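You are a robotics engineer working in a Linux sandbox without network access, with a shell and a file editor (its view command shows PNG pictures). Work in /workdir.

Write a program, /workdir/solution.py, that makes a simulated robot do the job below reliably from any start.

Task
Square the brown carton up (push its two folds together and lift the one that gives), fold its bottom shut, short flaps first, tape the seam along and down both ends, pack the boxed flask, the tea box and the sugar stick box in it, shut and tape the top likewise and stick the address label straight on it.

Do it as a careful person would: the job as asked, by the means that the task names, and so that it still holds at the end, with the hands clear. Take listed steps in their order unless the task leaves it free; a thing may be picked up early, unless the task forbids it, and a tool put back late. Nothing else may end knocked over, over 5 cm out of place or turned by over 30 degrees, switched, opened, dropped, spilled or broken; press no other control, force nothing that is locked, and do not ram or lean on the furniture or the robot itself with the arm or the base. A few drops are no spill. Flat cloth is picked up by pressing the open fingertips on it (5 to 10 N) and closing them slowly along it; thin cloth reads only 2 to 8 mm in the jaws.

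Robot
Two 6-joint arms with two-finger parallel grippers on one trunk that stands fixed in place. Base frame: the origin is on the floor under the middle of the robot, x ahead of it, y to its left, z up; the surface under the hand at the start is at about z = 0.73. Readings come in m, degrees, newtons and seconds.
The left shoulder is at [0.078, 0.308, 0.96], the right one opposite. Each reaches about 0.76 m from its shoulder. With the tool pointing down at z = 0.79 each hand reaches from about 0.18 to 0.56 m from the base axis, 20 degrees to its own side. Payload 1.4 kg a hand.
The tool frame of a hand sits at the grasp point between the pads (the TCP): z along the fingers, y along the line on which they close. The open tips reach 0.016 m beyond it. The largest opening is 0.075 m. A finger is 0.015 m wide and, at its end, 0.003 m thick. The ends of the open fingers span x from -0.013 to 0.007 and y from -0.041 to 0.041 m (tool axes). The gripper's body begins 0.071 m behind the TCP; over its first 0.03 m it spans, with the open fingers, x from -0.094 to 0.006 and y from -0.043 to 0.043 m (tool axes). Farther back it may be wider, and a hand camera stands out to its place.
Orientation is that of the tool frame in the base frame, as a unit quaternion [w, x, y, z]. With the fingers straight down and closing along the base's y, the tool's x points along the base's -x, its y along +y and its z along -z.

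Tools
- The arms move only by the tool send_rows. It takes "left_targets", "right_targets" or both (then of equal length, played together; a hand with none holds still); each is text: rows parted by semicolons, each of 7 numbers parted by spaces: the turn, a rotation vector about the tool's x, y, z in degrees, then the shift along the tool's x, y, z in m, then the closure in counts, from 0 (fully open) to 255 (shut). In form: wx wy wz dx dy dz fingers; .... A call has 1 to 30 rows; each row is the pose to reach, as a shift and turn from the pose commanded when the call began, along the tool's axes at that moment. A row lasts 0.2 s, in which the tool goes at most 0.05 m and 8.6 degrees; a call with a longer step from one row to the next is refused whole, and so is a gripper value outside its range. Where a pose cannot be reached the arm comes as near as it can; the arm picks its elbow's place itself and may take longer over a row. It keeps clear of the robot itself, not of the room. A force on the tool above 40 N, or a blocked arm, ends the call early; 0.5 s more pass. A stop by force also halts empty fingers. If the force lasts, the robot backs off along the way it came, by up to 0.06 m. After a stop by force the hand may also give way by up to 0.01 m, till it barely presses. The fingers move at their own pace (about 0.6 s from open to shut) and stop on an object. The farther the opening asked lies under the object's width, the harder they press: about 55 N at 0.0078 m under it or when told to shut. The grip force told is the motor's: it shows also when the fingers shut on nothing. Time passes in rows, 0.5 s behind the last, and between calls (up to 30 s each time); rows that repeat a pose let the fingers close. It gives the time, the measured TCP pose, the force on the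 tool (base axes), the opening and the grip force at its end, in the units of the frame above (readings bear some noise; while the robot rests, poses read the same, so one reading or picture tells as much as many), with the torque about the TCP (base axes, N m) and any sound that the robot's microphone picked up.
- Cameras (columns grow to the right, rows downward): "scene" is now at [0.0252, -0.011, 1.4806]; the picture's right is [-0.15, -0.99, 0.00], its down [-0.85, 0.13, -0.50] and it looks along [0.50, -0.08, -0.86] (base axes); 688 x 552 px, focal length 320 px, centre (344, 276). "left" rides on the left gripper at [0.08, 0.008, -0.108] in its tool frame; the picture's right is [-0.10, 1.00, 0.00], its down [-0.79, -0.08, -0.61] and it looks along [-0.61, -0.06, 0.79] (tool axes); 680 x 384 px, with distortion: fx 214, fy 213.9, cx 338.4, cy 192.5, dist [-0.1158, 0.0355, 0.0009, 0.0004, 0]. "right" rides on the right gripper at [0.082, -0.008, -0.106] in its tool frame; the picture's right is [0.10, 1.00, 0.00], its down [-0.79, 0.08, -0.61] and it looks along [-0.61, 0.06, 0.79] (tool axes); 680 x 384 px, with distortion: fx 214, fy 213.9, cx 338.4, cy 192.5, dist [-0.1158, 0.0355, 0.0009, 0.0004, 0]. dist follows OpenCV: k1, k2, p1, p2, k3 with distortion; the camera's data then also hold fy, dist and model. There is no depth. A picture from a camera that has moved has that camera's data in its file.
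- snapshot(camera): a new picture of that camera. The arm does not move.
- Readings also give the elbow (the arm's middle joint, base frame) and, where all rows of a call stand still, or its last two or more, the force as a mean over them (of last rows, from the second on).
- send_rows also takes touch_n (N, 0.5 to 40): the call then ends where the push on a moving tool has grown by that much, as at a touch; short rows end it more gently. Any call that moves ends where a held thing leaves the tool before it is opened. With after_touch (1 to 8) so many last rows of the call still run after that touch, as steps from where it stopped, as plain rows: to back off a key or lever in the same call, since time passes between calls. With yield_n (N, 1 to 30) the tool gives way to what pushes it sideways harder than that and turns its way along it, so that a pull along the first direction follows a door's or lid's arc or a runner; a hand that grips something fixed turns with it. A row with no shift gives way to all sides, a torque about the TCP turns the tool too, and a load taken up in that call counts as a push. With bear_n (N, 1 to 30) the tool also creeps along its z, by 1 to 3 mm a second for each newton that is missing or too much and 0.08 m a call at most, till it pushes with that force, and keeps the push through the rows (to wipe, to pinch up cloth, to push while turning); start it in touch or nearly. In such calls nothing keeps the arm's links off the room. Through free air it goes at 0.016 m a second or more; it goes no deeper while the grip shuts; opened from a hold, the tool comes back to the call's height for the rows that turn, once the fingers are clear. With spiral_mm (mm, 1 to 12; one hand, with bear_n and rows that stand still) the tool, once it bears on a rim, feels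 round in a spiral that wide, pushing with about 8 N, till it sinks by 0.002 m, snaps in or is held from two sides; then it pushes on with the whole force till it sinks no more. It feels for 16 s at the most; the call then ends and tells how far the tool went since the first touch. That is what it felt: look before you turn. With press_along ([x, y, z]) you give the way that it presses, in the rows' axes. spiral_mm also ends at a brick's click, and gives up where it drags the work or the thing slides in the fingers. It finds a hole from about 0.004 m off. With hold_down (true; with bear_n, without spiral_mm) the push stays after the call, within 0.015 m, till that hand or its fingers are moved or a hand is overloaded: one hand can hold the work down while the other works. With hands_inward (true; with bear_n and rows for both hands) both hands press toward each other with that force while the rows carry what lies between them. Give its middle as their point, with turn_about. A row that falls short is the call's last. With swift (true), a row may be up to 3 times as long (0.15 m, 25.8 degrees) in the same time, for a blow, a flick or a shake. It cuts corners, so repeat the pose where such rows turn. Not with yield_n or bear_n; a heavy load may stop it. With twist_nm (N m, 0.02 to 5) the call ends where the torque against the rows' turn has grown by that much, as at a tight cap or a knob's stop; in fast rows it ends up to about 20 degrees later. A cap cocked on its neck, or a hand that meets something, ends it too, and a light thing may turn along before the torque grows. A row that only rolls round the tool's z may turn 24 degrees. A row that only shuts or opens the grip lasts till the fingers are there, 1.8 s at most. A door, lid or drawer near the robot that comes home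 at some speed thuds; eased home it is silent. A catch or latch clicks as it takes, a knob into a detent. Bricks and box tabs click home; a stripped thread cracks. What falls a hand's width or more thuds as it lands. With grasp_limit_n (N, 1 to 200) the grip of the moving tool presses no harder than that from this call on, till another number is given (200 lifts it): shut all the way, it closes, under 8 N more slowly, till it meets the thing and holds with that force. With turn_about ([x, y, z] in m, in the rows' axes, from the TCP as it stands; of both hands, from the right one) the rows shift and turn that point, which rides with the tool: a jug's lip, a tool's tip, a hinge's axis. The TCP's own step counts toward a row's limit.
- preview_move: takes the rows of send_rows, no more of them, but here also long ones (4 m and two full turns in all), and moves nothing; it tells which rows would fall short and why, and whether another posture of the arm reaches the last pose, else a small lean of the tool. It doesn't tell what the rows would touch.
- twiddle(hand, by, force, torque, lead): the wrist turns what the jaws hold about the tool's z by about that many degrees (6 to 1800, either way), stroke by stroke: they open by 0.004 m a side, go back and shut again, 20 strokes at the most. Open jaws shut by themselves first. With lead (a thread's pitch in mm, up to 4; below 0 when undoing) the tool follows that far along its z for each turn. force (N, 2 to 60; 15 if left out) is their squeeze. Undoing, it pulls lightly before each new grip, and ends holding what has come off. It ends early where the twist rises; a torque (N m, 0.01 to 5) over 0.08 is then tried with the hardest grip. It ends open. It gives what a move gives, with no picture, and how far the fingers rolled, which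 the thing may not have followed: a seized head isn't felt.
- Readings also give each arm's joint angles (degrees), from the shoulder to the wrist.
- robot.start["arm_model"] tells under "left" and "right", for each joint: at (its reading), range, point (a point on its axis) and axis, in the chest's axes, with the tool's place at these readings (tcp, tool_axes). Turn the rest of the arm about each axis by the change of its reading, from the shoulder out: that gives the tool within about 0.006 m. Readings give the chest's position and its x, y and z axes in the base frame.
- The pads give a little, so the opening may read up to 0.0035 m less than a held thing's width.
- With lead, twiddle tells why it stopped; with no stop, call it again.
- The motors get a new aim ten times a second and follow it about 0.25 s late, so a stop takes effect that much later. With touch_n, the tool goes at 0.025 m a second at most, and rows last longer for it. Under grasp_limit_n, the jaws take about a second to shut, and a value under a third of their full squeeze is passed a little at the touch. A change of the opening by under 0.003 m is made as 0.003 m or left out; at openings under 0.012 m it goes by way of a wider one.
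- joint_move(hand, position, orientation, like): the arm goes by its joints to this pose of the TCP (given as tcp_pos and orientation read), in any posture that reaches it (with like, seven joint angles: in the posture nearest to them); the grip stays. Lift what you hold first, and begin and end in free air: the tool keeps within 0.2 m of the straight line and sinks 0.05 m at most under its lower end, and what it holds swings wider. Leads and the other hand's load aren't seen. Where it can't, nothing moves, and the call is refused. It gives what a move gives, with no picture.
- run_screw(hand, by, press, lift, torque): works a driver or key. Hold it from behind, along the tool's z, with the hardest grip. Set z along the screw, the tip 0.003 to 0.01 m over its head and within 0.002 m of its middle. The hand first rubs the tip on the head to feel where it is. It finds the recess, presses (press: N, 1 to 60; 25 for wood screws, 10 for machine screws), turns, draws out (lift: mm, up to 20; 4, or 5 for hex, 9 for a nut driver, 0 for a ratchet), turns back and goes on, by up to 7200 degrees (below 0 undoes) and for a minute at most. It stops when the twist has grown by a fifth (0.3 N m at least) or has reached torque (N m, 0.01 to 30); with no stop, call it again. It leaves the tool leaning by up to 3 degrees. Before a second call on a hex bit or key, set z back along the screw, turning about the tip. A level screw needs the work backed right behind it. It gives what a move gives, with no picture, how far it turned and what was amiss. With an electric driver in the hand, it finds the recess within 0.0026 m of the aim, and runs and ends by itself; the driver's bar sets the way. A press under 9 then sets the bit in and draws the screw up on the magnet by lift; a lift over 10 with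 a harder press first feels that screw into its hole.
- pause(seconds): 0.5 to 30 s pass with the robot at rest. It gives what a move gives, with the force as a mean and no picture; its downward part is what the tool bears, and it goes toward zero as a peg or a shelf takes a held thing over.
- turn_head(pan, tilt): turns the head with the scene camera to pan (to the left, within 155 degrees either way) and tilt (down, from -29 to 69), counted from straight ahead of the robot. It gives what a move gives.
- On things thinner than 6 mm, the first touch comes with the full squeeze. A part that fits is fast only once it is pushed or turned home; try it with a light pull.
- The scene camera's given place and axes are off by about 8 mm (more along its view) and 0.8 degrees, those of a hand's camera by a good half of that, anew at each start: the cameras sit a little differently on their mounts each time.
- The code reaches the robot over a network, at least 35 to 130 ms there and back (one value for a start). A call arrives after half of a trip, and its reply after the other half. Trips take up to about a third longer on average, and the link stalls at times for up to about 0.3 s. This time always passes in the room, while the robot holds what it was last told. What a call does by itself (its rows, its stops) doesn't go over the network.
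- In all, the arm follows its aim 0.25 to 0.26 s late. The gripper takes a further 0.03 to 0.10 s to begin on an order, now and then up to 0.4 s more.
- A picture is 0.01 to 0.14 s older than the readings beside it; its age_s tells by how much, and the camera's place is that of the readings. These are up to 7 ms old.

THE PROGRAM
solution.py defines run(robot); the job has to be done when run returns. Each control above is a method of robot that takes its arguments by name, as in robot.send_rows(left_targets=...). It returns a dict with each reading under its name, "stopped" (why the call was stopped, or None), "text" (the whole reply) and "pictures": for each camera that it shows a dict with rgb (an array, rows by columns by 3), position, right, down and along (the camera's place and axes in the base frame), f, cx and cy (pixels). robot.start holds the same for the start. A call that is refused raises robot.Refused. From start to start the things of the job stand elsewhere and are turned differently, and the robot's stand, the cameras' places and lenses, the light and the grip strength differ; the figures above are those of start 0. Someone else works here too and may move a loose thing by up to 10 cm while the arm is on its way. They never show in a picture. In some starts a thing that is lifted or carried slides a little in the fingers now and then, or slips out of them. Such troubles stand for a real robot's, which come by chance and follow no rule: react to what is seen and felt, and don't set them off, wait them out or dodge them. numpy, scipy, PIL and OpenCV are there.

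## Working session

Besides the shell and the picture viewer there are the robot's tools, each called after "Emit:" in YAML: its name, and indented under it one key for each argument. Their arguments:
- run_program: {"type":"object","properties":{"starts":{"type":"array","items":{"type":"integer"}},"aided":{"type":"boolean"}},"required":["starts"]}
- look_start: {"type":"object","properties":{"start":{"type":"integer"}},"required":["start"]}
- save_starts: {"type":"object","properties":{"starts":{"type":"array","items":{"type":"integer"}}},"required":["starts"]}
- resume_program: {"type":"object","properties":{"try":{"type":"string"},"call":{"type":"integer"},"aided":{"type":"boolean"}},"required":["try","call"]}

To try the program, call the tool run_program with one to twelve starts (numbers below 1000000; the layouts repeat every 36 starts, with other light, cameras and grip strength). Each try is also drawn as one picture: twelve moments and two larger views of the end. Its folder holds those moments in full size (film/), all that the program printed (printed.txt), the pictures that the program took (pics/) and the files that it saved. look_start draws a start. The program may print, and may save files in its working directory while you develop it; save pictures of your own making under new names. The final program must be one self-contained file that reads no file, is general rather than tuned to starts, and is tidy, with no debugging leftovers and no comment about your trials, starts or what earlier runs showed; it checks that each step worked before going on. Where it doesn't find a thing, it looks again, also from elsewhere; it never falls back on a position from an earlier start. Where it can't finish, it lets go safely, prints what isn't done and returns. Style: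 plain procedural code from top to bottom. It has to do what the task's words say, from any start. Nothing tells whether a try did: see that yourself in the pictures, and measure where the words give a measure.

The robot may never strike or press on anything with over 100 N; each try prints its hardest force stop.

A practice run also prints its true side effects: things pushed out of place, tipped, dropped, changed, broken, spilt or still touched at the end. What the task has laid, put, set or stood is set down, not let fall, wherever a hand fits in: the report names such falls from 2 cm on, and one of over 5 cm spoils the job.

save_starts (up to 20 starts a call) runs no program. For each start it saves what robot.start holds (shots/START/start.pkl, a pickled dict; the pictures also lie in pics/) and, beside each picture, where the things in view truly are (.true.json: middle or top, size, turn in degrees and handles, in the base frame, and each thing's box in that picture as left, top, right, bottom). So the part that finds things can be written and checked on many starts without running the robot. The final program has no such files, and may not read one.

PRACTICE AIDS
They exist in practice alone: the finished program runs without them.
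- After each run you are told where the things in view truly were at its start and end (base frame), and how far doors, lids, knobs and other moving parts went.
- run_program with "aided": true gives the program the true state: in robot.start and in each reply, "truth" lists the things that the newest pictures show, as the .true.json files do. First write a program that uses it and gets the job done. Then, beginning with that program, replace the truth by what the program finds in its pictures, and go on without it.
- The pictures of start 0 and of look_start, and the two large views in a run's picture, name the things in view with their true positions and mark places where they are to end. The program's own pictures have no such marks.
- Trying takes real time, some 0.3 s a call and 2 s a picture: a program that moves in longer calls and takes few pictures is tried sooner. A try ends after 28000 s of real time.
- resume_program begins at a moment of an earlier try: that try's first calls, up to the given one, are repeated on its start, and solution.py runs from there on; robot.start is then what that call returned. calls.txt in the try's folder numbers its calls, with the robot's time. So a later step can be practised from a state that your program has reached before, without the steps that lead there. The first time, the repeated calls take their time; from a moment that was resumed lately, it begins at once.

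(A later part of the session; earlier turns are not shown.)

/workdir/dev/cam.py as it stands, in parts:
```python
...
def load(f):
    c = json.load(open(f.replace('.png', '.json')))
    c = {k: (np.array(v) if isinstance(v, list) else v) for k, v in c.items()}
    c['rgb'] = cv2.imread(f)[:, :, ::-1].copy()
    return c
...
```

```bash
cd /workdir; cat src/5_close.py src/6_pack.py
```

```text
# ---------------------------------------------------------------- folding the flaps

# A `box` is the middle of the standing carton's rim and its yaw. Places on it are counted along the seam toward the hand's
# own end, across it toward the far wall, and up from the rim.
LAST = 72


def at_box(hand, box, place, toe, lean, spin=0, width=0.0, spot=(0.003, 0, 0.016), push=(0, 0, 0), twist=0.0):
    """The hand's `spot` at a place on the box; the tool points down, toed toward the middle and leant toward the far wall."""
    centre, yaw = box
    axes = np.column_stack([SIDE[hand] * heading(yaw + 90), heading(yaw), Z])
    R = turn(Z, yaw) @ turn(Y, -lean) @ turn(X, -SIDE[hand] * toe) @ tool(spin, 90)
    point = centre + axes @ place
    return way(point - R @ spot, R, width, axes @ push, point, -twist * heading(yaw + 90))


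def on_short_flap(hand, box, up, width, pull=0.0):
    return at_box(hand, box, (0.1218, -0.01, up), 0, 35, 0, width, push=(pull, 0, 0))


def behind_short_flap(hand, box, angle, radius, push=0.0, off=0.004):
    """The inner finger on the outside of a short flap that is folded by `angle`."""
    place = (0.1218 + off * cos(angle) - radius * sin(angle), -0.01, radius * cos(angle) + off * sin(angle) - 0.0045)
    return at_box(hand, box, place, 0, 35, 0, WIDE, (0.003, -SIDE[hand] * 0.0395, 0.016), (-push * cos(angle), 0, -push * sin(angle)))


def on_long_flap(box, side, angle, width=0.0, down=4.0, twist=0.45, out=0.0, rise=0.0):
    """The left hand pinching the end of the far (1) or near (-1) long flap, which is folded by `angle`."""
    place = (0.09 + out, side * (0.085 - 0.062 * sin(angle) + 0.002 * cos(angle)), 0.062 * cos(angle) + 0.002 * sin(angle) + rise)
    return at_box("left", box, place, 68 if side > 0 else 62, side * angle, -90, width, push=(0, 0, -down), twist=side * twist)


def edge_on(box, place, toe, lean, down=0.0, back=0.0):
    """The right hand with the long edge of its shut fingers underneath, along the seam."""
    return at_box("right", box, place, toe, lean, -90, spot=(-0.013, 0, 0.016), push=(0, -back, -down))


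def on_far_flap(box, up, down=0.0):
    return edge_on(box, (0.01, 0.022, up), 32, np.interp(up, (0.02, 0.1), (0, 12)), down, 0.2 * down)


def across(box, up, down=0.0, along=-0.02):
    """The right hand's long edge across the seam."""
    R, seam = tool(box[1], 46), box[0] + (0.004 + up) * Z + along * heading(box[1] + 90)
    return way(seam + 0.035 * heading(box[1]) - R @ [-0.013, 0, 0.016], R, 0.0, -down * Z, seam)


def astride(box, up, down=0.0, out=0.0, brace=0.0):
    """The left hand with a fingertip on each long flap."""
    return at_box("left", box, (0.095 + out, 0, up), 45, 0, -90, 0.044, (0.007, 0, 0.016), (-brace, 0, -down))


def folding_ease(box, things):
    short = [[on_short_flap(hand, box, 0.12, 0.06), behind_short_flap(hand, box, 0, 0.11, 0, 0.02), behind_short_flap(hand, box, 115, 0.054, 7)] for hand in HANDS]
    left = [on_long_flap(box, 1, 0, 0.06, 0, 0, 0.06, 0.03), on_long_flap(box, 1, LAST), on_long_flap(box, -1, LAST)]
    right = [edge_on(box, (-0.058, -0.02, 0.12), 38, 15), edge_on(box, (-0.058, -0.036, -0.016), 38, 3, 5), on_far_flap(box, 0.006, 8)]
    return min(ease("left", short[0] + left, things), ease("right", short[1] + right, things))


def fold_short_flaps():
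    """Squares the carton between both hands, sets it in place and over-folds the short flaps, so that they stay mostly down."""
    prepare()
    form, box = STATE["form"], find_carton()
    goal = on_rim(form, PLAN["shut " + form])

    def pinch(box, *stage):
        return lambda hand: on_short_flap(hand, box, *stage)

    def fold(*stage):
        return lambda hand: behind_short_flap(hand, goal, *stage)

    for hand in HANDS:
        travel(hand, pinch(box, 0.125, 0.06)(hand))
    both(pinch(box, 0.11, 0.06), pinch(box, 0.055, 0.06), speed=0.08)
    both(pinch(box, 0.055, 0), grasp_limit_n=15)
    check(all(opening(hand) > 0.0015 for hand in HANDS), "a short flap isn't in the jaws")
    both(*[pinch(blend(box, goal, part), 0.057, 0, 3) for part in (0.25, 0.5, 0.75, 1)], speed=0.07, spin=25)
    note_carton(form, goal)
    both(pinch(goal, 0.057, 0), pinch(goal, 0.057, 0.04), pinch(goal, 0.057, 0.04), pinch(goal, 0.105, 0.04), speed=0.08)
    both(fold(0, 0.115, 0, 0.02), fold(0, 0.072, 0, 0.02), speed=0.1)
    both(*[fold(angle, 0.068, 3) for angle in (0, 15, 30)], fold(45, 0.068, 3.5), fold(60, 0.063, 4), fold(75, 0.056, 5), fold(90, 0.052, 5), speed=0.06)
    both(fold(125 if form == "bottom up" else 115, 0.054, 7), speed=0.05)
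    check(all(lag(hand)[2] < 0.02 for hand in HANDS), "a short flap doesn't go down")
    both(fold(90, 0.052, 2), fold(60, 0.06), fold(18, 0.13), speed=0.08)
    note_carton(form, goal, (62, 0, 62, 0))


def fold_long_flaps():
    """Rolls the far flap over the short ones while the right hand holds these down, then the near one. The left hand keeps hold of that."""
    form, box = STATE["form"], find_carton()
    travel("left", on_long_flap(box, 1, 0, 0.06, 0, 0, 0.06, 0.03))
    travel("right", edge_on(box, (-0.058, -0.02, 0.12), 38, 15))
    move("right", edge_on(box, (-0.05, -0.03, 0.08), 42, 6), edge_on(box, (-0.05, -0.036, 0.06), 46, 3), speed=0.08, grasp_limit_n=200)
    trim("right")
    move("right", edge_on(box, (-0.066, -0.036, 0.045), 48, 3), edge_on(box, (-0.066, -0.036, 0.01), 40, 3, 3),
         edge_on(box, (-0.058, -0.036, -0.016), 38, 3, 5), speed=0.05)
    check(lag("right")[2] < 0.015, "the short flaps don't go down")
    move("left", on_long_flap(box, 1, 0, 0.06, 0, 0, 0.05, 0.01), on_long_flap(box, 1, 0, 0.06, 0, 0), speed=0.06)
    move("left", on_long_flap(box, 1, 0, 0, 0, 0), grasp_limit_n=50)
    check(opening("left") > 0.0012, "the far flap isn't in the jaws")
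    move("left", *[on_long_flap(box, 1, angle) for angle in (15, 30, 42, 52)], speed=0.05, spin=20)
    untrim("right")
    move("right", edge_on(box, (-0.04, -0.036, 0.06), 38, 6), edge_on(box, (0.01, -0.02, 0.11), 34, 12), speed=0.08)
    move("left", *[on_long_flap(box, 1, angle) for angle in (55, 64, LAST)], speed=0.05, spin=20)
    check(skew("left") < 15, "the far flap doesn't go down")
    move("right", on_far_flap(box, 0.1), on_far_flap(box, 0.04), speed=0.1)
    follow({"right": [on_far_flap(box, 0.022), on_far_flap(box, 0.016, 7)],
            "left": [on_long_flap(box, 1, LAST), on_long_flap(box, 1, LAST, 0, 1, 0.1)]}, speed=0.05)
    move("left", *[on_long_flap(box, 1, LAST, 0.014, 0, 0, out) for out in (0, 0, 0.06)], speed=0.08)
    move("right", on_far_flap(box, 0.006, 8), speed=0.05)
    box = find_carton((90, 0, 90, 86))
    move("left", on_long_flap(box, 1, 0, 0.06, 0, 0, 0.06, 0.02), on_long_flap(box, -1, 0, 0.06, 0, 0, 0.06, 0.01),
         on_long_flap(box, -1, 0, 0.06, 0, 0, -0.005), speed=0.1)
    move("left", on_long_flap(box, -1, 0, 0, 0, 0, -0.005), grasp_limit_n=50)
    check(opening("left") > 0.0012, "the near flap isn't in the jaws")
    move("left", *[on_long_flap(box, -1, angle, 0, 2 if angle < 50 else 4, out=-0.005) for angle in (15, 30, 45, 55, 64, LAST)], speed=0.05, spin=20)
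    check(skew("left") < 15, "the near flap doesn't go down")
    move("right", on_far_flap(box, 0.03, 2), edge_on(box, (0.1, 0, 0.13), 20, 25), speed=0.08)
    note_carton(form, box, (90, LAST, 90, 84))
    return box


def hold_shut(box):
    """Turns the carton by its near flap to where it is taped, and changes the left hand's hold to one on top of both flaps."""
    form = STATE["form"]
    goal = on_rim(form, PLAN["tape " + form])
    move("left", *[on_long_flap(blend(box, goal, part), -1, LAST + 5, 0, 2) for part in np.linspace(0.1, 1, 10)], speed=0.06, spin=20)
    note_carton(form, goal, (90, LAST, 90, 84))
    held = goal
    box = find_carton()
    travel("right", across(box, 0.09))
    move("right", across(box, 0.03), speed=0.08, grasp_limit_n=200)
    trim("right")
    follow({"right": [across(box, 0.02), across(box, 0.016, 8)],
            "left": [on_long_flap(held, -1, LAST), on_long_flap(held, -1, LAST, 0, 1, 0.1)]}, speed=0.06)
    move("left", *[on_long_flap(held, -1, LAST, 0.014, 0, 0, 0, 0.005)] * 2, on_long_flap(held, -1, LAST, 0.014, 0, 0, 0.065, 0.025), speed=0.08)
    move("right", across(box, 0, 13), speed=0.06)
    box = find_carton((90, 75, 90, 90))
    move("left", astride(box, 0.05, 0, 0.06), astride(box, 0.04), astride(box, 0.012), speed=0.1)
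    follow({"left": [astride(box, 0.004), astride(box, 0.004, 15)], "right": [across(box, 0, 13), across(box, 0)]}, speed=0.05)
    untrim("right")
    move("right", across(box, 0.05), across(box, 0.12, 0, -0.12), speed=0.1)
    check(lag("left")[2] < 0.01, "the long flaps don't lie flat")
    return find_carton(SHUT)


# ---------------------------------------------------------------- taping

ROLLER = np.array([0.1415, -0.0505, 0.029])
WALL = 0.1355


def rolling(box, along, up, tilt, ahead=0.0, down=0.0, aside=0.0):
    """The gun upright with its roller over the seam, nose down but for `tilt`, pushing ahead along the seam and down."""
    centre, yaw = box
    forward_way = heading(yaw + 90)
    nose = -cos(tilt) * Z - sin(tilt) * forward_way
    axes = np.column_stack([nose, np.cross(-heading(yaw), nose), -heading(yaw)])
    roller = centre + along * forward_way + aside * heading(yaw) + (0.004 + up) * Z
    return holding(FOR_TAPING, roller - axes @ ROLLER, axes, push=ahead * forward_way - down * Z, at=ROLLER)


def roller_on(box):
    """Where the roller is along the seam, beside it and over the shut flaps."""
    _, spot, grip = FOR_TAPING
    across, along, up = (point_of("right", (ROLLER - spot) @ grip) - box[0]) @ turn(Z, box[1])
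    return along, across, up - 0.004


def steadying(box, up, down=0.0):
    """The left hand on the taped far flap, clear of the gun."""
    R, tip = tool(box[1] - 125, 55), box[0] + turn(Z, box[1]) @ [0.03, -0.015, 0.004 + up]
    return way(tip - R @ [-0.013, 0, 0.016], R, 0.0, -down * Z, tip)


def beside(box):
    return at_box("left", box, (0.1, 0.15, 0.06), 45, 0, -90)


def taping_ease(box, things):
    gun = [rolling(box, *stage) for stage in ((-0.17, -0.04, 0), (-WALL, -0.06, 0, 6), (0.02, 0.012, 20, 1, 6), (WALL, -0.06, 45, -6),
                                              (WALL, -0.06, 25, -6), (0.17, 0.04, 40))]
    left = [on_long_flap(box, -1, LAST + 5), astride(box, 0.05, 0, 0.06), astride(box, 0.004, 16), beside(box), steadying(box, 0, 15)]
    return min(ease("right", gun, things, cover(FOR_TAPING)), ease("right", [across(box, 0.09), across(box, 0, 13)], things), ease("left", left, things))


def take_gun(box):
    """Brings the gun before the carton's first wall, while the left hand keeps the flaps shut."""
    for attempt in range(4):
        try:
            pick_up("right", FOR_TAPING, THINGS["gun"][1])
            travel("right", rolling(box, -0.17, -0.04, 0))
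            return
        except Trouble as trouble:
            print("taking the gun:", trouble)
            move("left", astride(box, 0.004, 15))
            let_go("right")
            rest("right")
            ready_gun()
    raise Trouble("the gun can't be taken")


def run_tape(box):
    """Rolls one strip up the first end wall, along the seam and down the other end wall, and cuts it."""
    aside = 0.0

    def roll(*stages, speed=0.05):
        nonlocal aside
        move("right", *[rolling(box, *stage, aside=aside) for stage in stages], speed=speed)
        aside = np.clip(aside - 0.6 * roller_on(box)[1], -0.015, 0.015)
        return "rip" in STATE["last"]["text"]

    move("right", rolling(box, -0.155, -0.06, 0), speed=0.06)
    trim("right")
    move("left", astride(box, 0.004, 16, 0, 2))
    roll((-WALL, -0.06, 0), (-WALL, -0.06, 0, 6), speed=0.04)
    wall, up = roller_on(box)[0], -0.005
    roll((wall, up, 3, 5, -1.5), speed=0.04)
    while up < 0.04 and roller_on(box)[0] < wall + 0.014:
        up += 0.005
        roll((wall, up, 6, 4, -1.5))
    along, _, up = roller_on(box)
    roll((along + 0.004, up, 8, 3), (along + 0.006, up, 8, 2, 7), speed=0.06)
    for stage in ((-0.07, 0.012, 8, 1.5, 7), (-0.108, 0.012, 8, 0, 6), (-0.06, 0.012, 8, 1, 6), (-0.02, 0.012, 10, 1, 7)):
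        roll(stage)
    move("left", astride(box, 0.004), astride(box, 0.04, 0, 0.02), beside(box), speed=0.1)
    for along, tilt in ((0.02, 20), (0.06, 32), (0.1, 42)):
        roll((along, 0.012, tilt, 1, 6), speed=0.06)
    move("left", steadying(box, 0.05), steadying(box, 0.01), speed=0.1)
    move("left", steadying(box, 0, 15), speed=0.08)
    while along < 0.17 and roller_on(box)[2] > -0.005:
        along += 0.01
        roll((along, 0.01, 45, 1, 5))
    roll((0.138, -0.025, 45), (WALL, -0.025, 45, -6))
    roll((WALL, -0.008, 45, -6), speed=0.04)
    roll((WALL, -0.06, 45, -6, 1), speed=0.04)
    roll((WALL, -0.06, 25, -6), speed=0.04)
    roll((0.14, -0.055, 30), (0.17, -0.03, 40), (0.17, 0.04, 40), speed=0.06)
    untrim("right")
    move("left", steadying(box, 0), steadying(box, 0.04), beside(box), speed=0.1)


def ready_gun():
    """Lays the gun so that it can be taken with the hand's camera toward its nose."""
    survey("gun")
    STATE.setdefault("gun place", THINGS["gun"])
    if grasp_ease("right", FOR_TAPING, THINGS["gun"], obstacles("gun")) < 0.5 or apart(THINGS["gun"], PLAN["gun"]) > 0.08:
        shift_gun(PLAN["gun"])
        rest("right")
        survey("gun")


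def shut_and_tape():
    box = hold_shut(fold_long_flaps())
    take_gun(box)
    run_tape(box)
    STATE["taped"].add("top" if STATE["form"] == "upright" else "bottom")
    put_down("right", PLAN["gun"])
    rest(*HANDS)
    find_carton(SHUT)


def return_gun():
    survey("gun")
    shift_gun(STATE["gun place"])
    rest("right")
    survey("gun")
    check(apart(THINGS["gun"], STATE["gun place"]) < 0.03, "the gun isn't back in its place")


# ---------------------------------------------------------------- packing

# The boxes lie side by side along the seam. For each: where it is grasped, its middle along the carton, where it comes
# down and where it ends across the carton, and the tilt that keeps the hand off the wall.
LANES = {"flask": (0.015, 0.02, 0.035, 0.054, 22), "tea": (0.035, 0.003, -0.015, 0.005, 14), "sugar": (0.01, 0.05, -0.05, -0.054, -20)}


def packing_grasp(name):
    return box_grasp(name, 55, LANES[name][0])


def packing_yaw(name, things):
    """How well the left hand can take a box for packing, and the box's yaw counted from the end that suits."""
    centre, yaw, _ = things[name]
    others = [thing for other, thing in things.items() if other != name]
    return max((grasp_ease("left", packing_grasp(name), (centre, turned), others), turned) for turned in (wrap(yaw), wrap(yaw + 180)))


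def in_carton(grasp, size, place, along, across, rise, tilt, width=0.0, borne=1.0):
    """A box whose middle is over this place in the carton, and its lowest edge `rise` over the floor."""
    axes = turn(Z, place[1] - 90) @ turn(X, tilt)
    low = size[1] / 2 * sin(abs(tilt)) + size[2] / 2 * cos(tilt)
    middle = on_table(*place[0][:2]) + turn(Z, place[1]) @ [across, -along, 0.0075 + low + rise]
    return holding(grasp, middle - axes[:, 2] * size[2] / 2, axes, width, borne)


def packing_ease(place, things):
    ways = []
    for name, (ahead, along, _, across, tilt) in LANES.items():
        size = BOXES[name][0]
        grasp = (name, np.array([ahead, 0, size[2]]), tool(0, 55))
        ways += [in_carton(grasp, size, place, along, 0, 0.21, 0), in_carton(grasp, size, place, along, across, 0, tilt)]
    return ease("left", ways, things)


def pack(name):
    prepare(name)
    place, grasp, size = find_carton(), packing_grasp(name), THINGS[name][2]
    _, along, first, last, tilt = LANES[name]
    pick_up("left", grasp, packing_yaw(name, THINGS)[1])
    place = find_carton()

    def at(*stage):
        return in_carton(grasp, size, place, along, *stage)

    travel("left", at(0, 0.225, 0))
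    move("left", at(0, 0.2, 0), speed=0.06)
    trim("left")
    move("left", at(0, 0.13, 0), at(first / 2, 0.09, tilt / 2), at(first, 0.06, tilt), speed=0.08)
    move("left", at(first, 0.008, tilt), at(last, 0.005, tilt), speed=0.05)
    last -= 0.003 * np.sign(tilt)
    move("left", at(last, -0.004, tilt, 0, 0), speed=0.04)
    check(lag("left")[2] < 0.032, "the %s doesn't get down into the carton" % name)
    width = opening("left") + 0.007
    ARMS["left"]["held"] = []
    STATE["packed"].add(name)
    move("left", *[at(last, 0, tilt, width, 0)] * 3, at(last - 0.04 * sin(tilt), 0.04, tilt, width, 0), speed=0.05)
    move("left", at(0, 0.1, 0, 0.04, 0), at(0, 0.22, 0, 0.04, 0), speed=0.12)
    rest("left")
```

```bash
cd /workdir; cat src/7_label.py src/8_plan.py src/9_run.py; cat dev/dry.py dev/S.py
```

```text
# ---------------------------------------------------------------- the label

def pinching(tip, yaw, pitch, width=0.0):
    R = tool(yaw, pitch, 90)
    return way(tip - R @ [-0.003, 0, 0.016], R, width)


def at_feeder(label, inward, up=0.0, width=0.0):
    """The left hand's fingertips this far in from the label's free end."""
    centre, yaw = label[:2]
    return pinching(centre + (inward - 0.083) * heading(yaw) + (0.075 + up) * Z, yaw, 23, width)


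def on_lid(box, along, up):
    """A point over the middle line of the far long flap."""
    return box[0] + turn(Z, box[1]) @ [0.043, along, 0.004 + up]


def laying(box, along, up, pitch, width=0.0):
    return pinching(on_lid(box, along, up), box[1] - 90, pitch, width)


def dabbing(box, along, up, down=0.0, width=0.0):
    R = tool(box[1], 58)
    return way(on_lid(box, along, up) - R @ [-0.013, 0, 0.016], R, width, -down * Z, on_lid(box, along, up))


def labelling_ease(place, things):
    box, feeder = on_rim("upright", place), THINGS["feeder"]
    pulls = [at_feeder(feeder, 0.015, 0, 0.04), at_feeder(feeder, -0.04, 0, 0.04), at_feeder(feeder, -0.095, 0.08)]
    return min(ease("left", pulls, [carton_at("upright", place, SHUT)]), ease("left", [laying(box, 0.03, 0.065, 12), laying(box, 0.041, 0.006, 26)], things),
               ease("right", [dabbing(box, -0.13, 0.06), dabbing(box, 0.05, 0, 6), dragging(place, 0.109, 0.05)], things))


def find_label(view, guess, z):
    """The middle and the yaw of a label that lies at the height z, and how well it is seen."""
    paper = np.where(distance(view, NEUTRAL) < 0.12, np.clip(4 * view["colour"][..., 2], -1, 1), -1)
    evidence = without_print(np.where(view["hidden"], np.nan, paper), 15)
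    x, match = locate(view, lambda x: posed([block((0, 0, z), (0.114, 0.076, 0))], *x), evidence, [(*guess[0][:2], guess[1])], (0.015, 0.015, 10))
    STATE.setdefault("match", {})["label"] = match
    return (on_table(*x[:2]), x[2]), match


def take_label():
    centre, yaw, _ = THINGS["feeder"]
    (centre, yaw), match = find_label(look(), (centre - 0.026 * heading(yaw), yaw), 0.075)
    check(match > 0.5, "the label isn't seen on the feeder")
    feeder = (centre + 0.026 * heading(yaw), yaw)
    travel("left", at_feeder(feeder, -0.04, 0, 0.04))
    move("left", at_feeder(feeder, -0.02, 0, 0.04), speed=0.08)
    trim("left")
    move("left", at_feeder(feeder, 0.015, 0, 0.04), speed=0.05)
    move("left", at_feeder(feeder, 0.015), grasp_limit_n=20)
    move("left", *[at_feeder(feeder, *stage) for stage in ((-0.005, 0.005), (-0.035, 0.015), (-0.065, 0.04), (-0.095, 0.08))], speed=0.05)
    ARMS["left"]["held"] = [np.array([[0, 0.015, 0.05, 0.04], [0, 0.03, 0.1, 0.04]])]


def stick_label():
    prepare("feeder")
    box = find_carton(SHUT)
    if apart(box, PLAN["label"]) > 0.025:
        drag(box, PLAN["label"], 0.109, 8)
        note_carton("upright", PLAN["label"], SHUT)
        rest("right")
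        box = find_carton(SHUT)
    take_label()
    travel("left", laying(box, 0.03, 0.1, 12))
    travel("right", dabbing(box, -0.13, 0.06))
    move("left", laying(box, 0.03, 0.065, 12), speed=0.06)
    trim("left")
    move("left", *[laying(box, *stage) for stage in ((0.03, 0.047, 12), (0.036, 0.03, 14), (0.04, 0.015, 20), (0.041, 0.006, 26))], speed=0.04)
    move("right", dabbing(box, -0.03, 0.04), dabbing(box, -0.03, 0.01), speed=0.1)
    move("right", dabbing(box, -0.03, 0, 6), speed=0.05)
    ARMS["left"]["held"] = []
    move("left", *[laying(box, 0.041, 0.012, 28, 0.014)] * 2, laying(box, 0.08, 0.014, 28, 0.014), speed=0.04)
    move("left", laying(box, 0.16, 0.06, 28, 0.014), speed=0.1)
    move("right", dabbing(box, -0.03, 0.015), speed=0.06)
    for along in (0, 0.03, -0.025):
        move("right", *[dabbing(box, along, up, down, 0.05) for up, down in ((0.015, 0), (0, 0), (0, 7), (0, 0), (0.015, 0))], speed=0.06)
    move("right", dabbing(box, -0.025, 0.07, 0, 0.05), speed=0.1)
    rest(*HANDS)
    box = find_carton(SHUT)
    label, match = find_label(look(), (on_lid(box, 0, 0), box[1] - 90), 0.109)
    check(match > 0.5 and abs(wrap(label[1] - box[1] - 90, 180)) < 10, "the label isn't seen straight on the carton")


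# ---------------------------------------------------------------- where the work is done

PLAN = {}  # for each stage of the job, the place on the table at which the arms can do it


def clear(thing, things, overhang):
    """How well a footprint keeps off the things and on the table, on the scale of `ease`."""
    corners = posed([block(0, thing[2])], *thing[0][:2], thing[1])[0]
    near, left = STATE["edges"]
    return min(corners[:, 0].min() - near + overhang, left - corners[:, 1].max() + overhang, *[gap(thing, other) for other in things]) / 0.02


def best_place(x, y, yaw, turns, *ratings, span=0.12):
    """The place near a nominal one whose worst rating is best."""
    steps = np.arange(-span, span + 0.001, 0.02)
    options = sorted((np.hypot(dx, dy) / 0.3 + abs(more) / 80, dx, dy, more) for dx in steps for dy in steps for more in turns)
    best, score = None, -np.inf
    for cost, dx, dy, more in options:
        place, value = (on_table(x + dx, y + dy), yaw + more), 1.0
        for rating in ratings:
            if value - cost > score:
                value = min(value, rating(place))
        if value - cost > score:
            best, score = place, value - cost
    STATE.setdefault("scores", []).append(score)
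    return best


def squaring_zone(flat):
    return flat[0] + 0.055 * heading(flat[1] + 90), flat[1], (0.273, SPAN + 0.11, 0.18)


def make_plan():
    """Chooses the places, given the things that stay where they are. Returns the footprints that the boxes have to keep off."""
    fixed, zones = obstacles(*BOXES, "flat", "carton", "gun"), []
    PLAN["gun"] = best_place(0.42, -0.5, 65, (0, -10, 10), lambda place: clear((*place, (0.2, 0.1, 0.06)), fixed, 0),
                             lambda place: grasp_ease("right", FOR_TAPING, place, fixed))
    near = fixed + [(*PLAN["gun"], (0.307, 0.125, 0.058))]

    def stands(place):
        return clear(carton_at("upright", place), fixed, 0.07)

    for form in ("upright",) if "bottom" in STATE["taped"] else ("upright", "bottom up"):
        shut = PLAN["shut " + form] = best_place(0.455, -0.15, 5, (0, -7, 7), stands, lambda place: folding_ease(on_rim(form, place), near))
        tape = PLAN["tape " + form] = best_place(0.45, -0.13, 55, (0, -6, 6, 12), stands, lambda place: stands(blend(shut, place, 0.5)),
                                                 lambda place: taping_ease(on_rim(form, place), fixed))
        if form == "bottom up":
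            zones += [carton_at(form, blend(shut, tape, part)) for part in (0, 0.5, 1)]
    pack = PLAN["pack"] = best_place(0.44, -0.08, 50, (0, -15, 15), stands, lambda place: packing_ease(place, fixed))
    zones.append(carton_at("upright", THINGS["carton"] if STATE["form"] == "upright" else pack))
    if STATE["form"] not in ("on end", "upright"):
        start = THINGS["carton"] if "bottom" in STATE["taped"] else PLAN["tape bottom up"]
        PLAN["on end"] = best_place(0.43, -0.11, 0, (0, -10, -20), lambda place: clear(carton_at("on end", place), fixed, 0.07),
                                    lambda place: tumbling_ease(start, place, near),
                                    lambda place: standing_ease("on end", place, (pack[0], pack[1] - 90), near)[0])
        zones.append(carton_at("on end", PLAN["on end"]))
    if "flat" in THINGS:
        flat, around = THINGS["flat"], obstacles(*BOXES, "flat")
        PLAN["square"] = best_place(*flat[0][:2], flat[1], [0] + [yaw - flat[1] for yaw in (-15, -5, 5, 15)],
                                    lambda place: clear(squaring_zone(place), around, 0.08), lambda place: squaring_ease(place, around),
                                    lambda place: standing_ease("lying", tube_of(place), PLAN["shut bottom up"], around)[0], span=0.16)
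        centre, yaw = PLAN["square"]
        zones += [flat, squaring_zone(PLAN["square"]), (centre + (SPAN / 2 + 0.07) * heading(yaw + 90), yaw, (0.2, 0.14, 0.1))]
    if "top" in STATE["taped"]:
        centre, yaw, _ = THINGS["carton"]
        PLAN["label"] = best_place(*centre[:2], yaw, (0,), stands, lambda place: labelling_ease(place, fixed), span=0.16)
    return zones


def parked(name, things, zones):
    """How well a box keeps out of the way and lies ready for packing."""
    others = [thing for other, thing in things.items() if other not in (name, "flat", "carton")]
    room_left = min(clear(things[name], zones + others, 0.025), 1)
    return room_left if room_left < 0 else min(room_left, packing_yaw(name, {**dict(enumerate(others)), name: things[name], "carton": zones_carton(zones)})[0])


def zones_carton(zones):
    return carton_at("upright", THINGS["carton"] if STATE["form"] == "upright" else PLAN["pack"])


def shifting_grasp(name, goal, things):
    """The best hand, grasp and pair of yaws to take a box from where it lies to a goal."""
    others = [thing for other, thing in things.items() if other != name]
    options = []
    for hand in HANDS:
        for pitch, ahead in ((70, 0), (85, 0), (55, 0), (45, -0.03)):
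            grasp = box_grasp(name, pitch, ahead)
            ends = [max((grasp_ease(hand, grasp, (place[0], yaw), others), yaw) for yaw in (wrap(place[1]), wrap(place[1] + 180)))
                    for place in (things[name], goal)]
            options.append((min(ends[0][0], ends[1][0]), hand, grasp, ends[0][1], ends[1][1]))
            if options[-1][0] > 0.6:
                return options[-1]
    return max(options, key=lambda option: option[0])


def parking_moves(zones):
    """A few moves after which all boxes that lie on the table are well parked."""
    names = [name for name in BOXES if name in THINGS]
    near, left = STATE["edges"]
    chance, best, score = np.random.default_rng(0), [], min([parked(name, THINGS, zones) for name in names] + [1])
    for _ in range(60):
        if score > 0.25 - 0.15 * len(best):
            break
        things, moves, worst = dict(THINGS), [], 1
        for name in chance.permutation(names):
            if parked(name, things, zones) < 0.3 or chance.random() < 0.2:
                spots = [(on_table(*chance.uniform((near + 0.04, 0.05), (0.6, min(left - 0.03, 0.42)))), chance.uniform(-100, 20), things[name][2]) for _ in range(80)]
                goal = max(spots, key=lambda spot: parked(name, {**things, name: spot}, zones) - apart(spot, things[name]))
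                rating, *shift = shifting_grasp(name, goal, things)
                things[name], worst = goal, min(worst, rating + 0.3)
                moves.append((goal, *shift))
        value = min(worst, *[parked(name, things, zones) for name in names]) - 0.15 * len(moves)
        if value > score:
            best, score = moves, value
    STATE.setdefault("scores", []).append(score)
    return best


def prepare(*needed):
    """Looks at the table, plans the places and moves boxes that are in the way."""
    survey(*needed, *[name for name in BOXES if name not in STATE["packed"]])
    if "carton" in THINGS:
        find_carton()
    moves = parking_moves(make_plan())
    for goal, hand, grasp, yaw, goal_yaw in moves:
        rest(*[other for other in HANDS if other != hand])
        pick_up(hand, grasp, yaw)
        put_down(hand, (goal[0], goal_yaw))
    if moves:
        rest(*HANDS)
        survey(*needed)


# ---------------------------------------------------------------- the job

def begin(robot):
    STATE.update({"robot": robot, "last": robot.start, "table colour": {}, "mount": {camera: np.zeros(6) for camera in ("scene", *HANDS)},
                  "form": "flat", "taped": set(), "packed": set()})
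    THINGS.clear()
    THINGS.update(unseen=(on_table(0.6, -0.2), 0, (0.8, 1.4, 0.08)), leaflet=(on_table(0.7, -0.2), 0, (0.2, 0.8, 0.27)))
    for hand in HANDS:
        ARMS[hand] = {"offset": np.zeros(6), "shift": np.zeros(3), "trim": np.zeros(6), "held": [], "aim": read_pose(hand)}
        ARMS[hand].update(way=way(*read_pose(hand), WIDE), home=joints(hand))


def let_go(hand):
    """Sets down what a hand holds, or opens it, and draws it back."""
    untrim(hand)
    p, R = pose(hand)
    if ARMS[hand]["held"] and opening(hand) > 0.015:
        put_down(hand, ARMS[hand]["source"])
        return
    ARMS[hand]["held"] = []
    width = min(opening(hand) + 0.015, WIDE)
    move(hand, *[way(p, R, width)] * 3, way(p - 0.06 * R[:, 2] + 0.02 * Z, R), speed=0.08)


STEPS = [("finding the things", get_bearings),
         ("squaring the carton", square_carton),
         ("standing the carton bottom up", stand_bottom_up),
         ("laying the gun ready", ready_gun),
         ("folding the bottom's short flaps", fold_short_flaps),
         ("shutting and taping the bottom", shut_and_tape),
         ("laying the carton on its end", lay_on_end),
         ("standing the carton upright", stand_upright),
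         ("packing the flask", lambda: pack("flask")),
         ("packing the tea", lambda: pack("tea")),
         ("packing the sugar", lambda: pack("sugar")),
         ("folding the top's short flaps", fold_short_flaps),
         ("shutting and taping the top", shut_and_tape),
         ("putting the gun back", return_gun),
         ("sticking the label on", stick_label)]
ATTEMPTS = 4


def run(robot):
    begin(robot)
    for number, (name, step) in enumerate(STEPS):
        for attempt in range(ATTEMPTS):
            try:
                step()
                break
            except (Trouble, robot.Refused) as trouble:
                print("%s: %s" % (name, trouble))
                for hand in HANDS:
                    let_go(hand)
                rest(*HANDS)
        else:
            print("Not done:", ", ".join(name for name, _ in STEPS[number:]))
            return
    print("The carton is packed, taped and labelled.")
"""dry run on layouts: python dry.py starts..."""
from S import *
import sys,time,traceback
from multiprocessing import Pool
L=pickle.load(open("layouts.pkl","rb"))
def one(s):
    N=mod(); last=pickle.load(open(f'../shots/{s}/start.pkl','rb')); out=[]; worst={}
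    class R:
        Refused=RuntimeError; start=last
        def send_rows(s,**k): return dict(last,stopped=None,text="")
        def turn_head(s,**k): pass
    N.begin(R()); N.THINGS.clear(); N.THINGS.update(L[s][1]); N.STATE["edges"]=L[s][0]; N.STATE["shear"]=0
    N.read_pose=lambda h:N.ARMS[h]["way"][:2]
    N.opening=lambda h:max(N.ARMS[h]["way"][2],.022 if N.ARMS[h]["held"] else .003)
    N.look=lambda c="scene":None; N.find=lambda n,v:True; N.survey=lambda *a:None; N.check=lambda a,b:None
    N.find_label=lambda v,g,z:(g,1)
    def fc(folds=None,loose=4):
        N.note_carton(N.STATE["form"],N.THINGS["carton"],N.STATE["folds"] if folds is None else folds); return N.on_rim(N.STATE["form"],N.THINGS["carton"])
    N.find_carton=fc; po=N.point_of
    def point_of(h,spot):
        w=N.ARMS[h]["way"][3][:3]; return po(h,spot)+(w*.003 if np.linalg.norm(w)>25 else 0)
    N.point_of=point_of; fo=N.follow; moves=[]
    def where():
        f=sys._getframe(2)
        while f.f_code.co_name in("move","both","travel","rest","roll","set_grip"): f=f.f_back
        return "%s:%d"%(f.f_code.co_name,f.f_lineno)
    def follow(paths,**k):
        at=where()
        def note(kind,v,limit):
            if v<limit: key=(at.split(":")[0],kind); worst[key]=min(worst.get(key,(9e9,)),(round(v),at.split(":")[1]))
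        for h,path in paths.items():
            for p,Rr,w,wr in path:
                q,m=N.inverse(h,p,Rr); note(h[0]+"reach",min(m,N.spare(h,q+N.wind_up(h,q,wr))),1)
                b=N.body(h,q,N.ARMS[h]["way"][2] if w is None else w,N.ARMS[h]["held"])
                for n in N.THINGS:
                    if n in("carton","flat") or (at.split(":")[0] in("pick_up","put_down") and N.gap(N.THINGS[n],(p,0,(0.01,0.01)))<.03): continue
                    note(h[0]+"hits "+n,1000*N.room(*b,N.obstacles(*[o for o in N.THINGS if o!=n])),0)
        if at.startswith("put_down") and k.get("speed")==.05: moves.append(N.ARMS[list(paths)[0]]["grasp"][0][0]+list(paths)[0][0].upper())
        fo(paths,**k)
    N.follow=follow; t=time.time(); N.rest(*N.HANDS)
    for name,step in N.STEPS[1:]:
        N.STATE["scores"]=[]
        try: step()
        except N.Trouble as e: out.append("TROUBLE %s: %s"%(name,e)); break
        if name.startswith("squar"): out.append("plan "+" ".join("%.1f"%v for v in N.STATE["scores"])+" sq(%.2f %.2f %d)"%(*N.PLAN["square"][0][:2],N.PLAN["square"][1]))
        if name.startswith("stick"): out.append("lab %.1f"%N.STATE["scores"][-2])
    return "%d %ds %s "%(s,time.time()-t,"".join(moves))+"; ".join(out)+" "+"; ".join("%s:%s %s %d"%(k[0],v[1],k[1],v[0]) for k,v in worst.items())
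if __name__=="__main__":
    for r in Pool(2).imap(one,map(int,sys.argv[1:])): print(r,flush=True)
"""offline access to the source"""
import types, glob, pickle, json, cv2, numpy as np
from cam import load
from V import sheet, draw
def source(): return "".join(open(f).read() for f in sorted(glob.glob("/workdir/src/[0-9]_*.py")))
def mod():
    N = types.ModuleType("N"); exec(compile(source(), "src", "exec"), N.__dict__); return N
class Still:
    """a robot that shows given pictures"""
    def __init__(s, last, files): s.start = last; s.files = files
    def snapshot(s, camera): return dict(s.start, pictures={camera: load(s.files[camera])})
    def turn_head(s, **k): pass
```

```bash
cd /workdir; cat dev/dbg.py dev/dbg2.py | head -120; cat dev/build2.sh; cat dev/V.py; cat dev/mont.py; ls runs | tail -8; ls runs/084* | head; df -h . | tail -1; du -sh runs
```

```text
MOCK = globals().get("MOCK", False)

def rep(tag, hands=HANDS):
    s = "%s t=%.1f" % (tag, STATE["last"]["time_s"])
    for h in hands:
        p, R = pose(h); pa, Ra = STATE["aim"][h]
        s += " | %s p=%s e=%s r=%s F=%s o=%.4f" % (h[0], p.round(3).tolist(), ((p - pa) * 1000).round().astype(int).tolist(), rotvec(R @ Ra.T).round(1).tolist(), force(h).round().astype(int).tolist(), opening(h))
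    print(s.replace(", ", ","))


TRUTH = {}
SHOTS = []


def truth(camera="scene", show=True):
    r = STATE["robot"].snapshot(camera=camera)
    seen = {t["name"].replace("brown carton ", ""): t for t in r.get("truth", [])}
    TRUTH.update(seen)
    SHOTS.append((camera, {k: v for k, v in STATE["last"].items() if k not in ("pictures", "truth", "text")}, seen))
    if show:
        s = "  ".join("%s=%d" % ("".join(w[0] for w in n.split()[:2]) if "back" not in n else "k" + n.split()[1][0], t["now"]) for n, t in sorted(seen.items()) if "now" in t)
        c = seen.get("brown carton")
        s = " ".join(w for w in s.split() if not w.endswith("=0") and w[:2] not in ("kw", "rw")) if "lw" in s else s
        print("   T:", s, (c["centre"], c["yaw"], c["tilt"]) if c else "")
    return r["pictures"][camera]


def run(robot):
    begin(robot)
    for t in robot.start.get("truth", []):
        TRUTH[t["name"].replace("brown carton ", "")] = t
    try:
        main(robot)
    finally:
        dump()


def park():
    for hand in HANDS:
        s = SIDE[hand]
        jump(hand, [0.2, 0.58 * s, 1.02], tool(60 * s, 75))


def dump():
    import pickle
    pickle.dump((LOG, SHOTS), open("log.pkl", "wb"))


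def offset(hand):
    """joint lag: commanded minus measured"""
    return ik(hand, *STATE["aim"][hand])[0] - ik(hand, *pose(hand))[0]


def with_lag(hand, p, R, lag):
    points, axes = fk(hand, ik(hand, p, R)[0] + lag)
    return points[-1], axes

MOCK = globals().get("MOCK", False)

def rep(tag, hands=HANDS):
    s = "%s t=%.1f" % (tag, STATE["last"]["time_s"])
    for h in hands:
        p, R = pose(h); pa, Ra = STATE["way"][h][:2]
        s += " | %s p=%s e=%s r=%s F=%s o=%.4f" % (h[0], p.round(3).tolist(), ((p - pa) * 1000).round().astype(int).tolist(), rotvec(R @ Ra.T).round(1).tolist(), force(h).round().astype(int).tolist(), opening(h))
    print(s.replace(", ", ","), STATE["last"].get("heard", ""))


TRUTH = {}
SHOTS = []


def truth(camera="scene", show=True):
    r = STATE["robot"].snapshot(camera=camera)
    seen = {t["name"].replace("brown carton ", ""): t for t in r.get("truth", [])}
    TRUTH.update(seen)
    SHOTS.append((camera, {k: v for k, v in STATE["last"].items() if k not in ("pictures", "truth", "text")}, seen))
    if show:
        s = "  ".join("%s=%d" % ("".join(w[0] for w in n.split()[:2]) if "back" not in n else "k" + n.split()[1][0], t["now"]) for n, t in sorted(seen.items()) if "now" in t)
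        c = seen.get("brown carton")
        s = " ".join(w for w in s.split() if not w.endswith("=0") and w[:2] not in ("kw", "rw")) if "lw" in s else s
        print("   T:", s, (c["centre"], c["yaw"], c["tilt"]) if c else "")
    return r["pictures"][camera]


def run(robot):
    begin(robot)
    for t in robot.start.get("truth", []):
        TRUTH[t["name"].replace("brown carton ", "")] = t
    try:
        main(robot)
    finally:
        dump()


def park():
    for hand in HANDS:
        s = SIDE[hand]
        jump(hand, [0.2, 0.58 * s, 1.02], tool(60 * s, 75))


def dump():
    import pickle
    pickle.dump((LOG, SHOTS), open("log.pkl", "wb"))


def offset(hand):
    """joint lag: commanded minus measured"""
    return ik(hand, *STATE["aim"][hand])[0] - ik(hand, *pose(hand))[0]


def with_lag(hand, p, R, lag):
    points, axes = fk(hand, ik(hand, p, R)[0] + lag)
    return points[-1], axes



def world():
    for name in ("boxed flask", "tea box", "sugar stick box", "label feeder", "red tape gun"):
        if name in TRUTH:
            t = TRUTH[name]
#!/bin/bash
cd /workdir/dev; cat kin.py motion2.py dbg2.py base.py "$@" > ../solution.py; python -m py_compile ../solution.py
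import types, pickle, glob, json, cv2, numpy as np
from cam import load
def mod(*files):
    N = types.ModuleType("N"); N.MOCK = True; exec("".join(open("/workdir/dev/"+f).read() for f in files), N.__dict__); return N
def shots(run):
    LOG, SHOTS = pickle.load(open(f"/workdir/runs/{run}/log.pkl", "rb"))
    files = sorted(glob.glob(f"/workdir/runs/{run}/pics/*.png"), key=lambda f: int(f.split("/")[-1].split("_")[0]))[-len(SHOTS):]
    return list(zip(files, SHOTS))
def draw(N, view, parts, crop=None, scale=3):
    uv = N.project(view, np.concatenate(parts)); H, W = view["rgb"].shape[:2]
    x0, y0, x1, y1 = crop or (max(int(uv[:,0].min())-20,0), max(int(uv[:,1].min())-20,0), min(int(uv[:,0].max())+20,W), min(int(uv[:,1].max())+20,H))
    im = cv2.resize(view["rgb"][y0:y1, x0:x1], None, fx=scale, fy=scale, interpolation=cv2.INTER_CUBIC)[:, :, ::-1].copy()
    for p in parts:
        h = cv2.convexHull(np.round(((N.project(view, p) - [x0, y0] + .5) * scale - .5) * 16).astype(np.int32))
        cv2.polylines(im, [h], True, (0, 255, 255), 1, cv2.LINE_AA, 4)
    return im
def sheet(ims, cols, name="a"):
    h = max(i.shape[0] for i in ims); w = max(i.shape[1] for i in ims); S = np.zeros((h * -(-len(ims) // cols), w * cols, 3), np.uint8)
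    for k, i in enumerate(ims): S[k // cols * h:k // cols * h + i.shape[0], k % cols * w:k % cols * w + i.shape[1]] = i
    cv2.imwrite(f"/workdir/v/{name}.png", S); print(S.shape)
#!/usr/bin/env python3
"""mont.py out cols scale [crop=x0,y0,x1,y1] files..."""
import sys, os
from PIL import Image, ImageDraw
out, cols, scale = sys.argv[1], int(sys.argv[2]), float(sys.argv[3])
fs = sys.argv[4:]; crop = None; ims = []
for f in fs:
    if f.startswith('crop='):
        crop = tuple(map(int, f[5:].split(','))) if f[5:] else None; continue
    im = Image.open(f).convert('RGB')
    if crop: im = im.crop(crop)
    im = im.resize((int(im.width*scale), int(im.height*scale)), Image.LANCZOS)
    ImageDraw.Draw(im).text((3, 3), os.path.basename(f), fill=(255, 0, 0)); ims.append(im)
w, h = max(i.width for i in ims), max(i.height for i in ims)
W = Image.new('RGB', (w*min(cols, len(ims)), h*((len(ims)+cols-1)//cols)))
for i, im in enumerate(ims): W.paste(im, (i % cols*w, i//cols*h))
W.save('/workdir/v/'+out+'.png'); print(W.size)
083_start19
083_start27
083_start3
083_start9
084_start0
084_start19
084_start22
084_start9
runs/084_start0:
calls.txt
data.pkl
film
film.png
log.pkl
pics
printed.txt
solution.py

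/dev/vda        252G  2.5G   79G   3% /
790M	runs
```

```bash
cd /workdir; python -c "
import json
t=json.load(open('shots/22/pics/000_scene.true.json'))
print(json.dumps(t)[:3000])"; head -c 1500 runs/082*/calls.txt; cat dev/layouts.py | head -60
```

```text
{"time_s": 0.0, "things": [{"name": "brown carton", "centre": [0.445, -0.163, 0.732], "size": [0.24, 0.101, 0.004], "yaw": -85.0, "tilt": 0, "foot_top_z": [0.73, 0.733]}, {"name": "boxed flask", "centre": [0.38, 0.192, 0.757], "size": [0.17, 0.054, 0.054], "yaw": -95.0, "tilt": 0, "foot_top_z": [0.73, 0.784], "box": [205, 321, 286, 353]}, {"name": "brown carton inside", "top": [0.401, -0.167, 0.818], "size": [0.228, 0.158], "yaw": -85.0}, {"name": "tea box", "centre": [0.498, 0.166, 0.751], "size": [0.115, 0.052, 0.042], "yaw": -114.0, "tilt": 0, "foot_top_z": [0.73, 0.772], "box": [234, 277, 286, 313]}, {"name": "sugar stick box", "centre": [0.627, 0.003, 0.747], "size": [0.11, 0.045, 0.035], "yaw": 144.0, "tilt": 0, "foot_top_z": [0.73, 0.765], "box": [303, 233, 337, 272]}, {"name": "address label", "centre": [0.614, 0.207, 0.805], "size": [0.076, 0.114, 0.0], "yaw": -104.0, "tilt": 0, "foot_top_z": [0.804, 0.806], "box": [221, 232, 262, 268]}, {"name": "brown carton left bottom flap", "centre": [0.353, -0.136, 0.739], "handles": [[0.32, -0.166, 0.74]], "moves": "turns", "axis": [0.08, -1.0, 0.03], "pivot": [0.396, -0.132, 0.739], "now": 0.0, "shut_open": [90.0, 0.0], "box": [349, 315, 423, 360]}, {"name": "brown carton front bottom flap", "centre": [0.352, -0.171, 0.732], "handles": [[0.314, -0.135, 0.732]], "moves": "turns", "axis": [-0.08, 1.0, 0.0], "pivot": [0.395, -0.167, 0.732], "now": 0.0, "shut_open": [90.0, 0.0], "box": [349, 317, 451, 362]}, {"name": "brown carton left wall", "centre": [0.442, -0.128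, 0.739], "moves": "turns", "axis": [-1.0, -0.08, 0.0], "pivot": [0.449, -0.213, 0.74], "now": 2.0, "shut_open": [90.0, 0.0], "box": [340, 284, 413, 328]}, {"name": "brown carton back bottom flap", "centre": [0.366, -0.34, 0.742], "handles": [[0.335, -0.382, 0.742]], "moves": "turns", "axis": [0.08, -1.0, 0.0], "pivot": [0.409, -0.337, 0.742], "now": 0.0, "shut_open": [90.0, 0.0], "box": [415, 300, 517, 347]}, {"name": "brown carton left top flap", "centre": [0.532, -0.12, 0.739], "handles": [[0.566, -0.118, 0.739]], "moves": "turns", "axis": [-0.08, 1.0, -0.03], "pivot": [0.489, -0.124, 0.739], "now": 0.0, "shut_open": [90.0, 0.0], "box": [335, 263, 401, 295]}, {"name": "brown carton back wall", "centre": [0.459, -0.332, 0.742], "moves": "turns", "axis": [-1.0, -0.08, 0.0], "pivot": [0.47, -0.452, 0.74], "now": 178.0, "shut_open": [90.0, 0.0], "box": [402, 268, 503, 316]}, {"name": "brown carton front top flap", "centre": [0.539, -0.155, 0.732], "handles": [[0.573, -0.152, 0.732]], "moves": "turns", "axis": [0.08, -1.0, 0.0], "pivot": [0.496, -0.159, 0.732], "now": 0.0, "shut_open": [90.0, 0.0]}, {"name": "brown carton back top flap", "centre": [0.553, -0.324, 0.742], "handles": [[0.588, -0.321, 0.742]], "moves": "turns", "axis": [-0.08, 1.0, 0.0], "pivot": [0.51, -0.328, 0.742], "now": 0.0, "shut_open": [90.0, 0.0], "box": [445, 245, 484, 273]}]}
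1 1.2 s joint_move
2 3.0 s joint_move
3 4.2 s turn_head
4 4.3 s snapshot
5 4.4 s snapshot
6 6.1 s joint_move
7 7.5 s send_rows
8 9.7 s send_rows
9 12.9 s send_rows
10 14.5 s send_rows
11 15.8 s send_rows
12 16.8 s send_rows
13 18.2 s joint_move
14 19.6 s send_rows
15 22.2 s send_rows
16 24.5 s send_rows
17 27.1 s send_rows
18 27.9 s send_rows
19 28.9 s send_rows
20 30.5 s joint_move
21 31.9 s send_rows
22 34.1 s send_rows
23 36.9 s send_rows
24 38.5 s send_rows
25 39.3 s send_rows
26 40.3 s send_rows
27 40.4 s snapshot
28 42.1 s joint_move
29 43.9 s send_rows
30 45.9 s send_rows
31 47.1 s send_rows
32 47.2 s snapshot
33 48.3 s joint_move
34 49.6 s joint_move
35 51.1 s send_rows
36 52.7 s send_rows
37 54.7 s send_rows
38 57.7 s send_rows
39 57.8 s snapshot
40 59.5 s send_rows
41 61.0 s send_rows
42 62.5 s send_rows
43 63.8 s send_rows
44 65.2 s send_rows
45 66.7 s send_rows
46 68.0 s send_rows
47 69.7 s send_rows
48 69.8 s snapshot
49 71.2 s send_rows
50 71.3 s snapshot
51 72.7 s send_rows
52 72.8 s snapshot
53 74.8 s send_rows
54 74.9 s snapshot
55 76.1 s send_rows
56 76.2 s snapshot
57 77.4 s send_rows
58 77.5 s snapshot
59 79.0 s send_rows
60 79.1 s snapshot
61 80.4 s send_rows
62 80.5 s snapshot
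63 84.9 s send_rows
64 85.0 s snapshot
65 86.8 s send_rows
66 86.9 s snapshot
67 87.0 s snapshot
68 87.1 s snapshot
69 88.4 s joint_move
70 90.2 s joint_move
71 92.8 s send_rows
72 96.8 s send_rows
73 99.8 s send_rows
74 102.2 s send_rows
75 104.9 s send_rows
76 106.7 s send_rows
7from S import *
N=mod(); L={}
TR={"flask":"boxed flask","tea":"tea box","sugar":"sugar stick box","gun":"red tape gun","feeder":"label feeder","leaflet":"leaflet"}
for s in range(36):
    f=f'../shots/{s}/pics/000_scene.png'; last=pickle.load(open(f'../shots/{s}/start.pkl','rb')); T={}
    for c in('left','right','scene'): T.update({t['name']:t for t in json.load(open(f'../shots/{s}/pics/000_{c}.true.json'))['things']})
    N.begin(Still(last,{"scene":f}))
    try: N.calibrate_scene()
    except N.Trouble: N.find_edges(N.look())
    e=[round(v*20)/20 for v in N.STATE["edges"]]
    if s==11: e[1]=.45
    N.STATE["edges"]=e; N.THINGS.clear(); v=N.look(); miss=[]
    for n in(*N.BOXES,"flat","gun","feeder","leaflet"):
        N.find(n,v); size=N.shape(n,v)[2]
        if TR.get(n) in T: t=T[TR[n]]; N.THINGS[n]=(N.on_table(*t["centre"][:2]),N.wrap(t["yaw"]+90*(n in("feeder","leaflet"))),size)
        if n not in N.THINGS:
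            miss.append(n); c=N.THINGS["flat"][0]
            N.THINGS[n]=({"gun":N.on_table(e[0]+.22,c[1]-.33),"feeder":N.on_table(e[0]+.35,c[1]+.37),"leaflet":N.on_table(e[0]+.55,c[1])}[n],0,size)
    L[s]=(e,dict(N.THINGS)); g=N.THINGS
    print(s,e,*["%s %.2f %.2f %d"%(n[:2],*g[n][0][:2],g[n][1]) for n in("flat","gun","feeder","leaflet")],*miss,sep="|")
pickle.dump(L,open("layouts.pkl","wb"))
```

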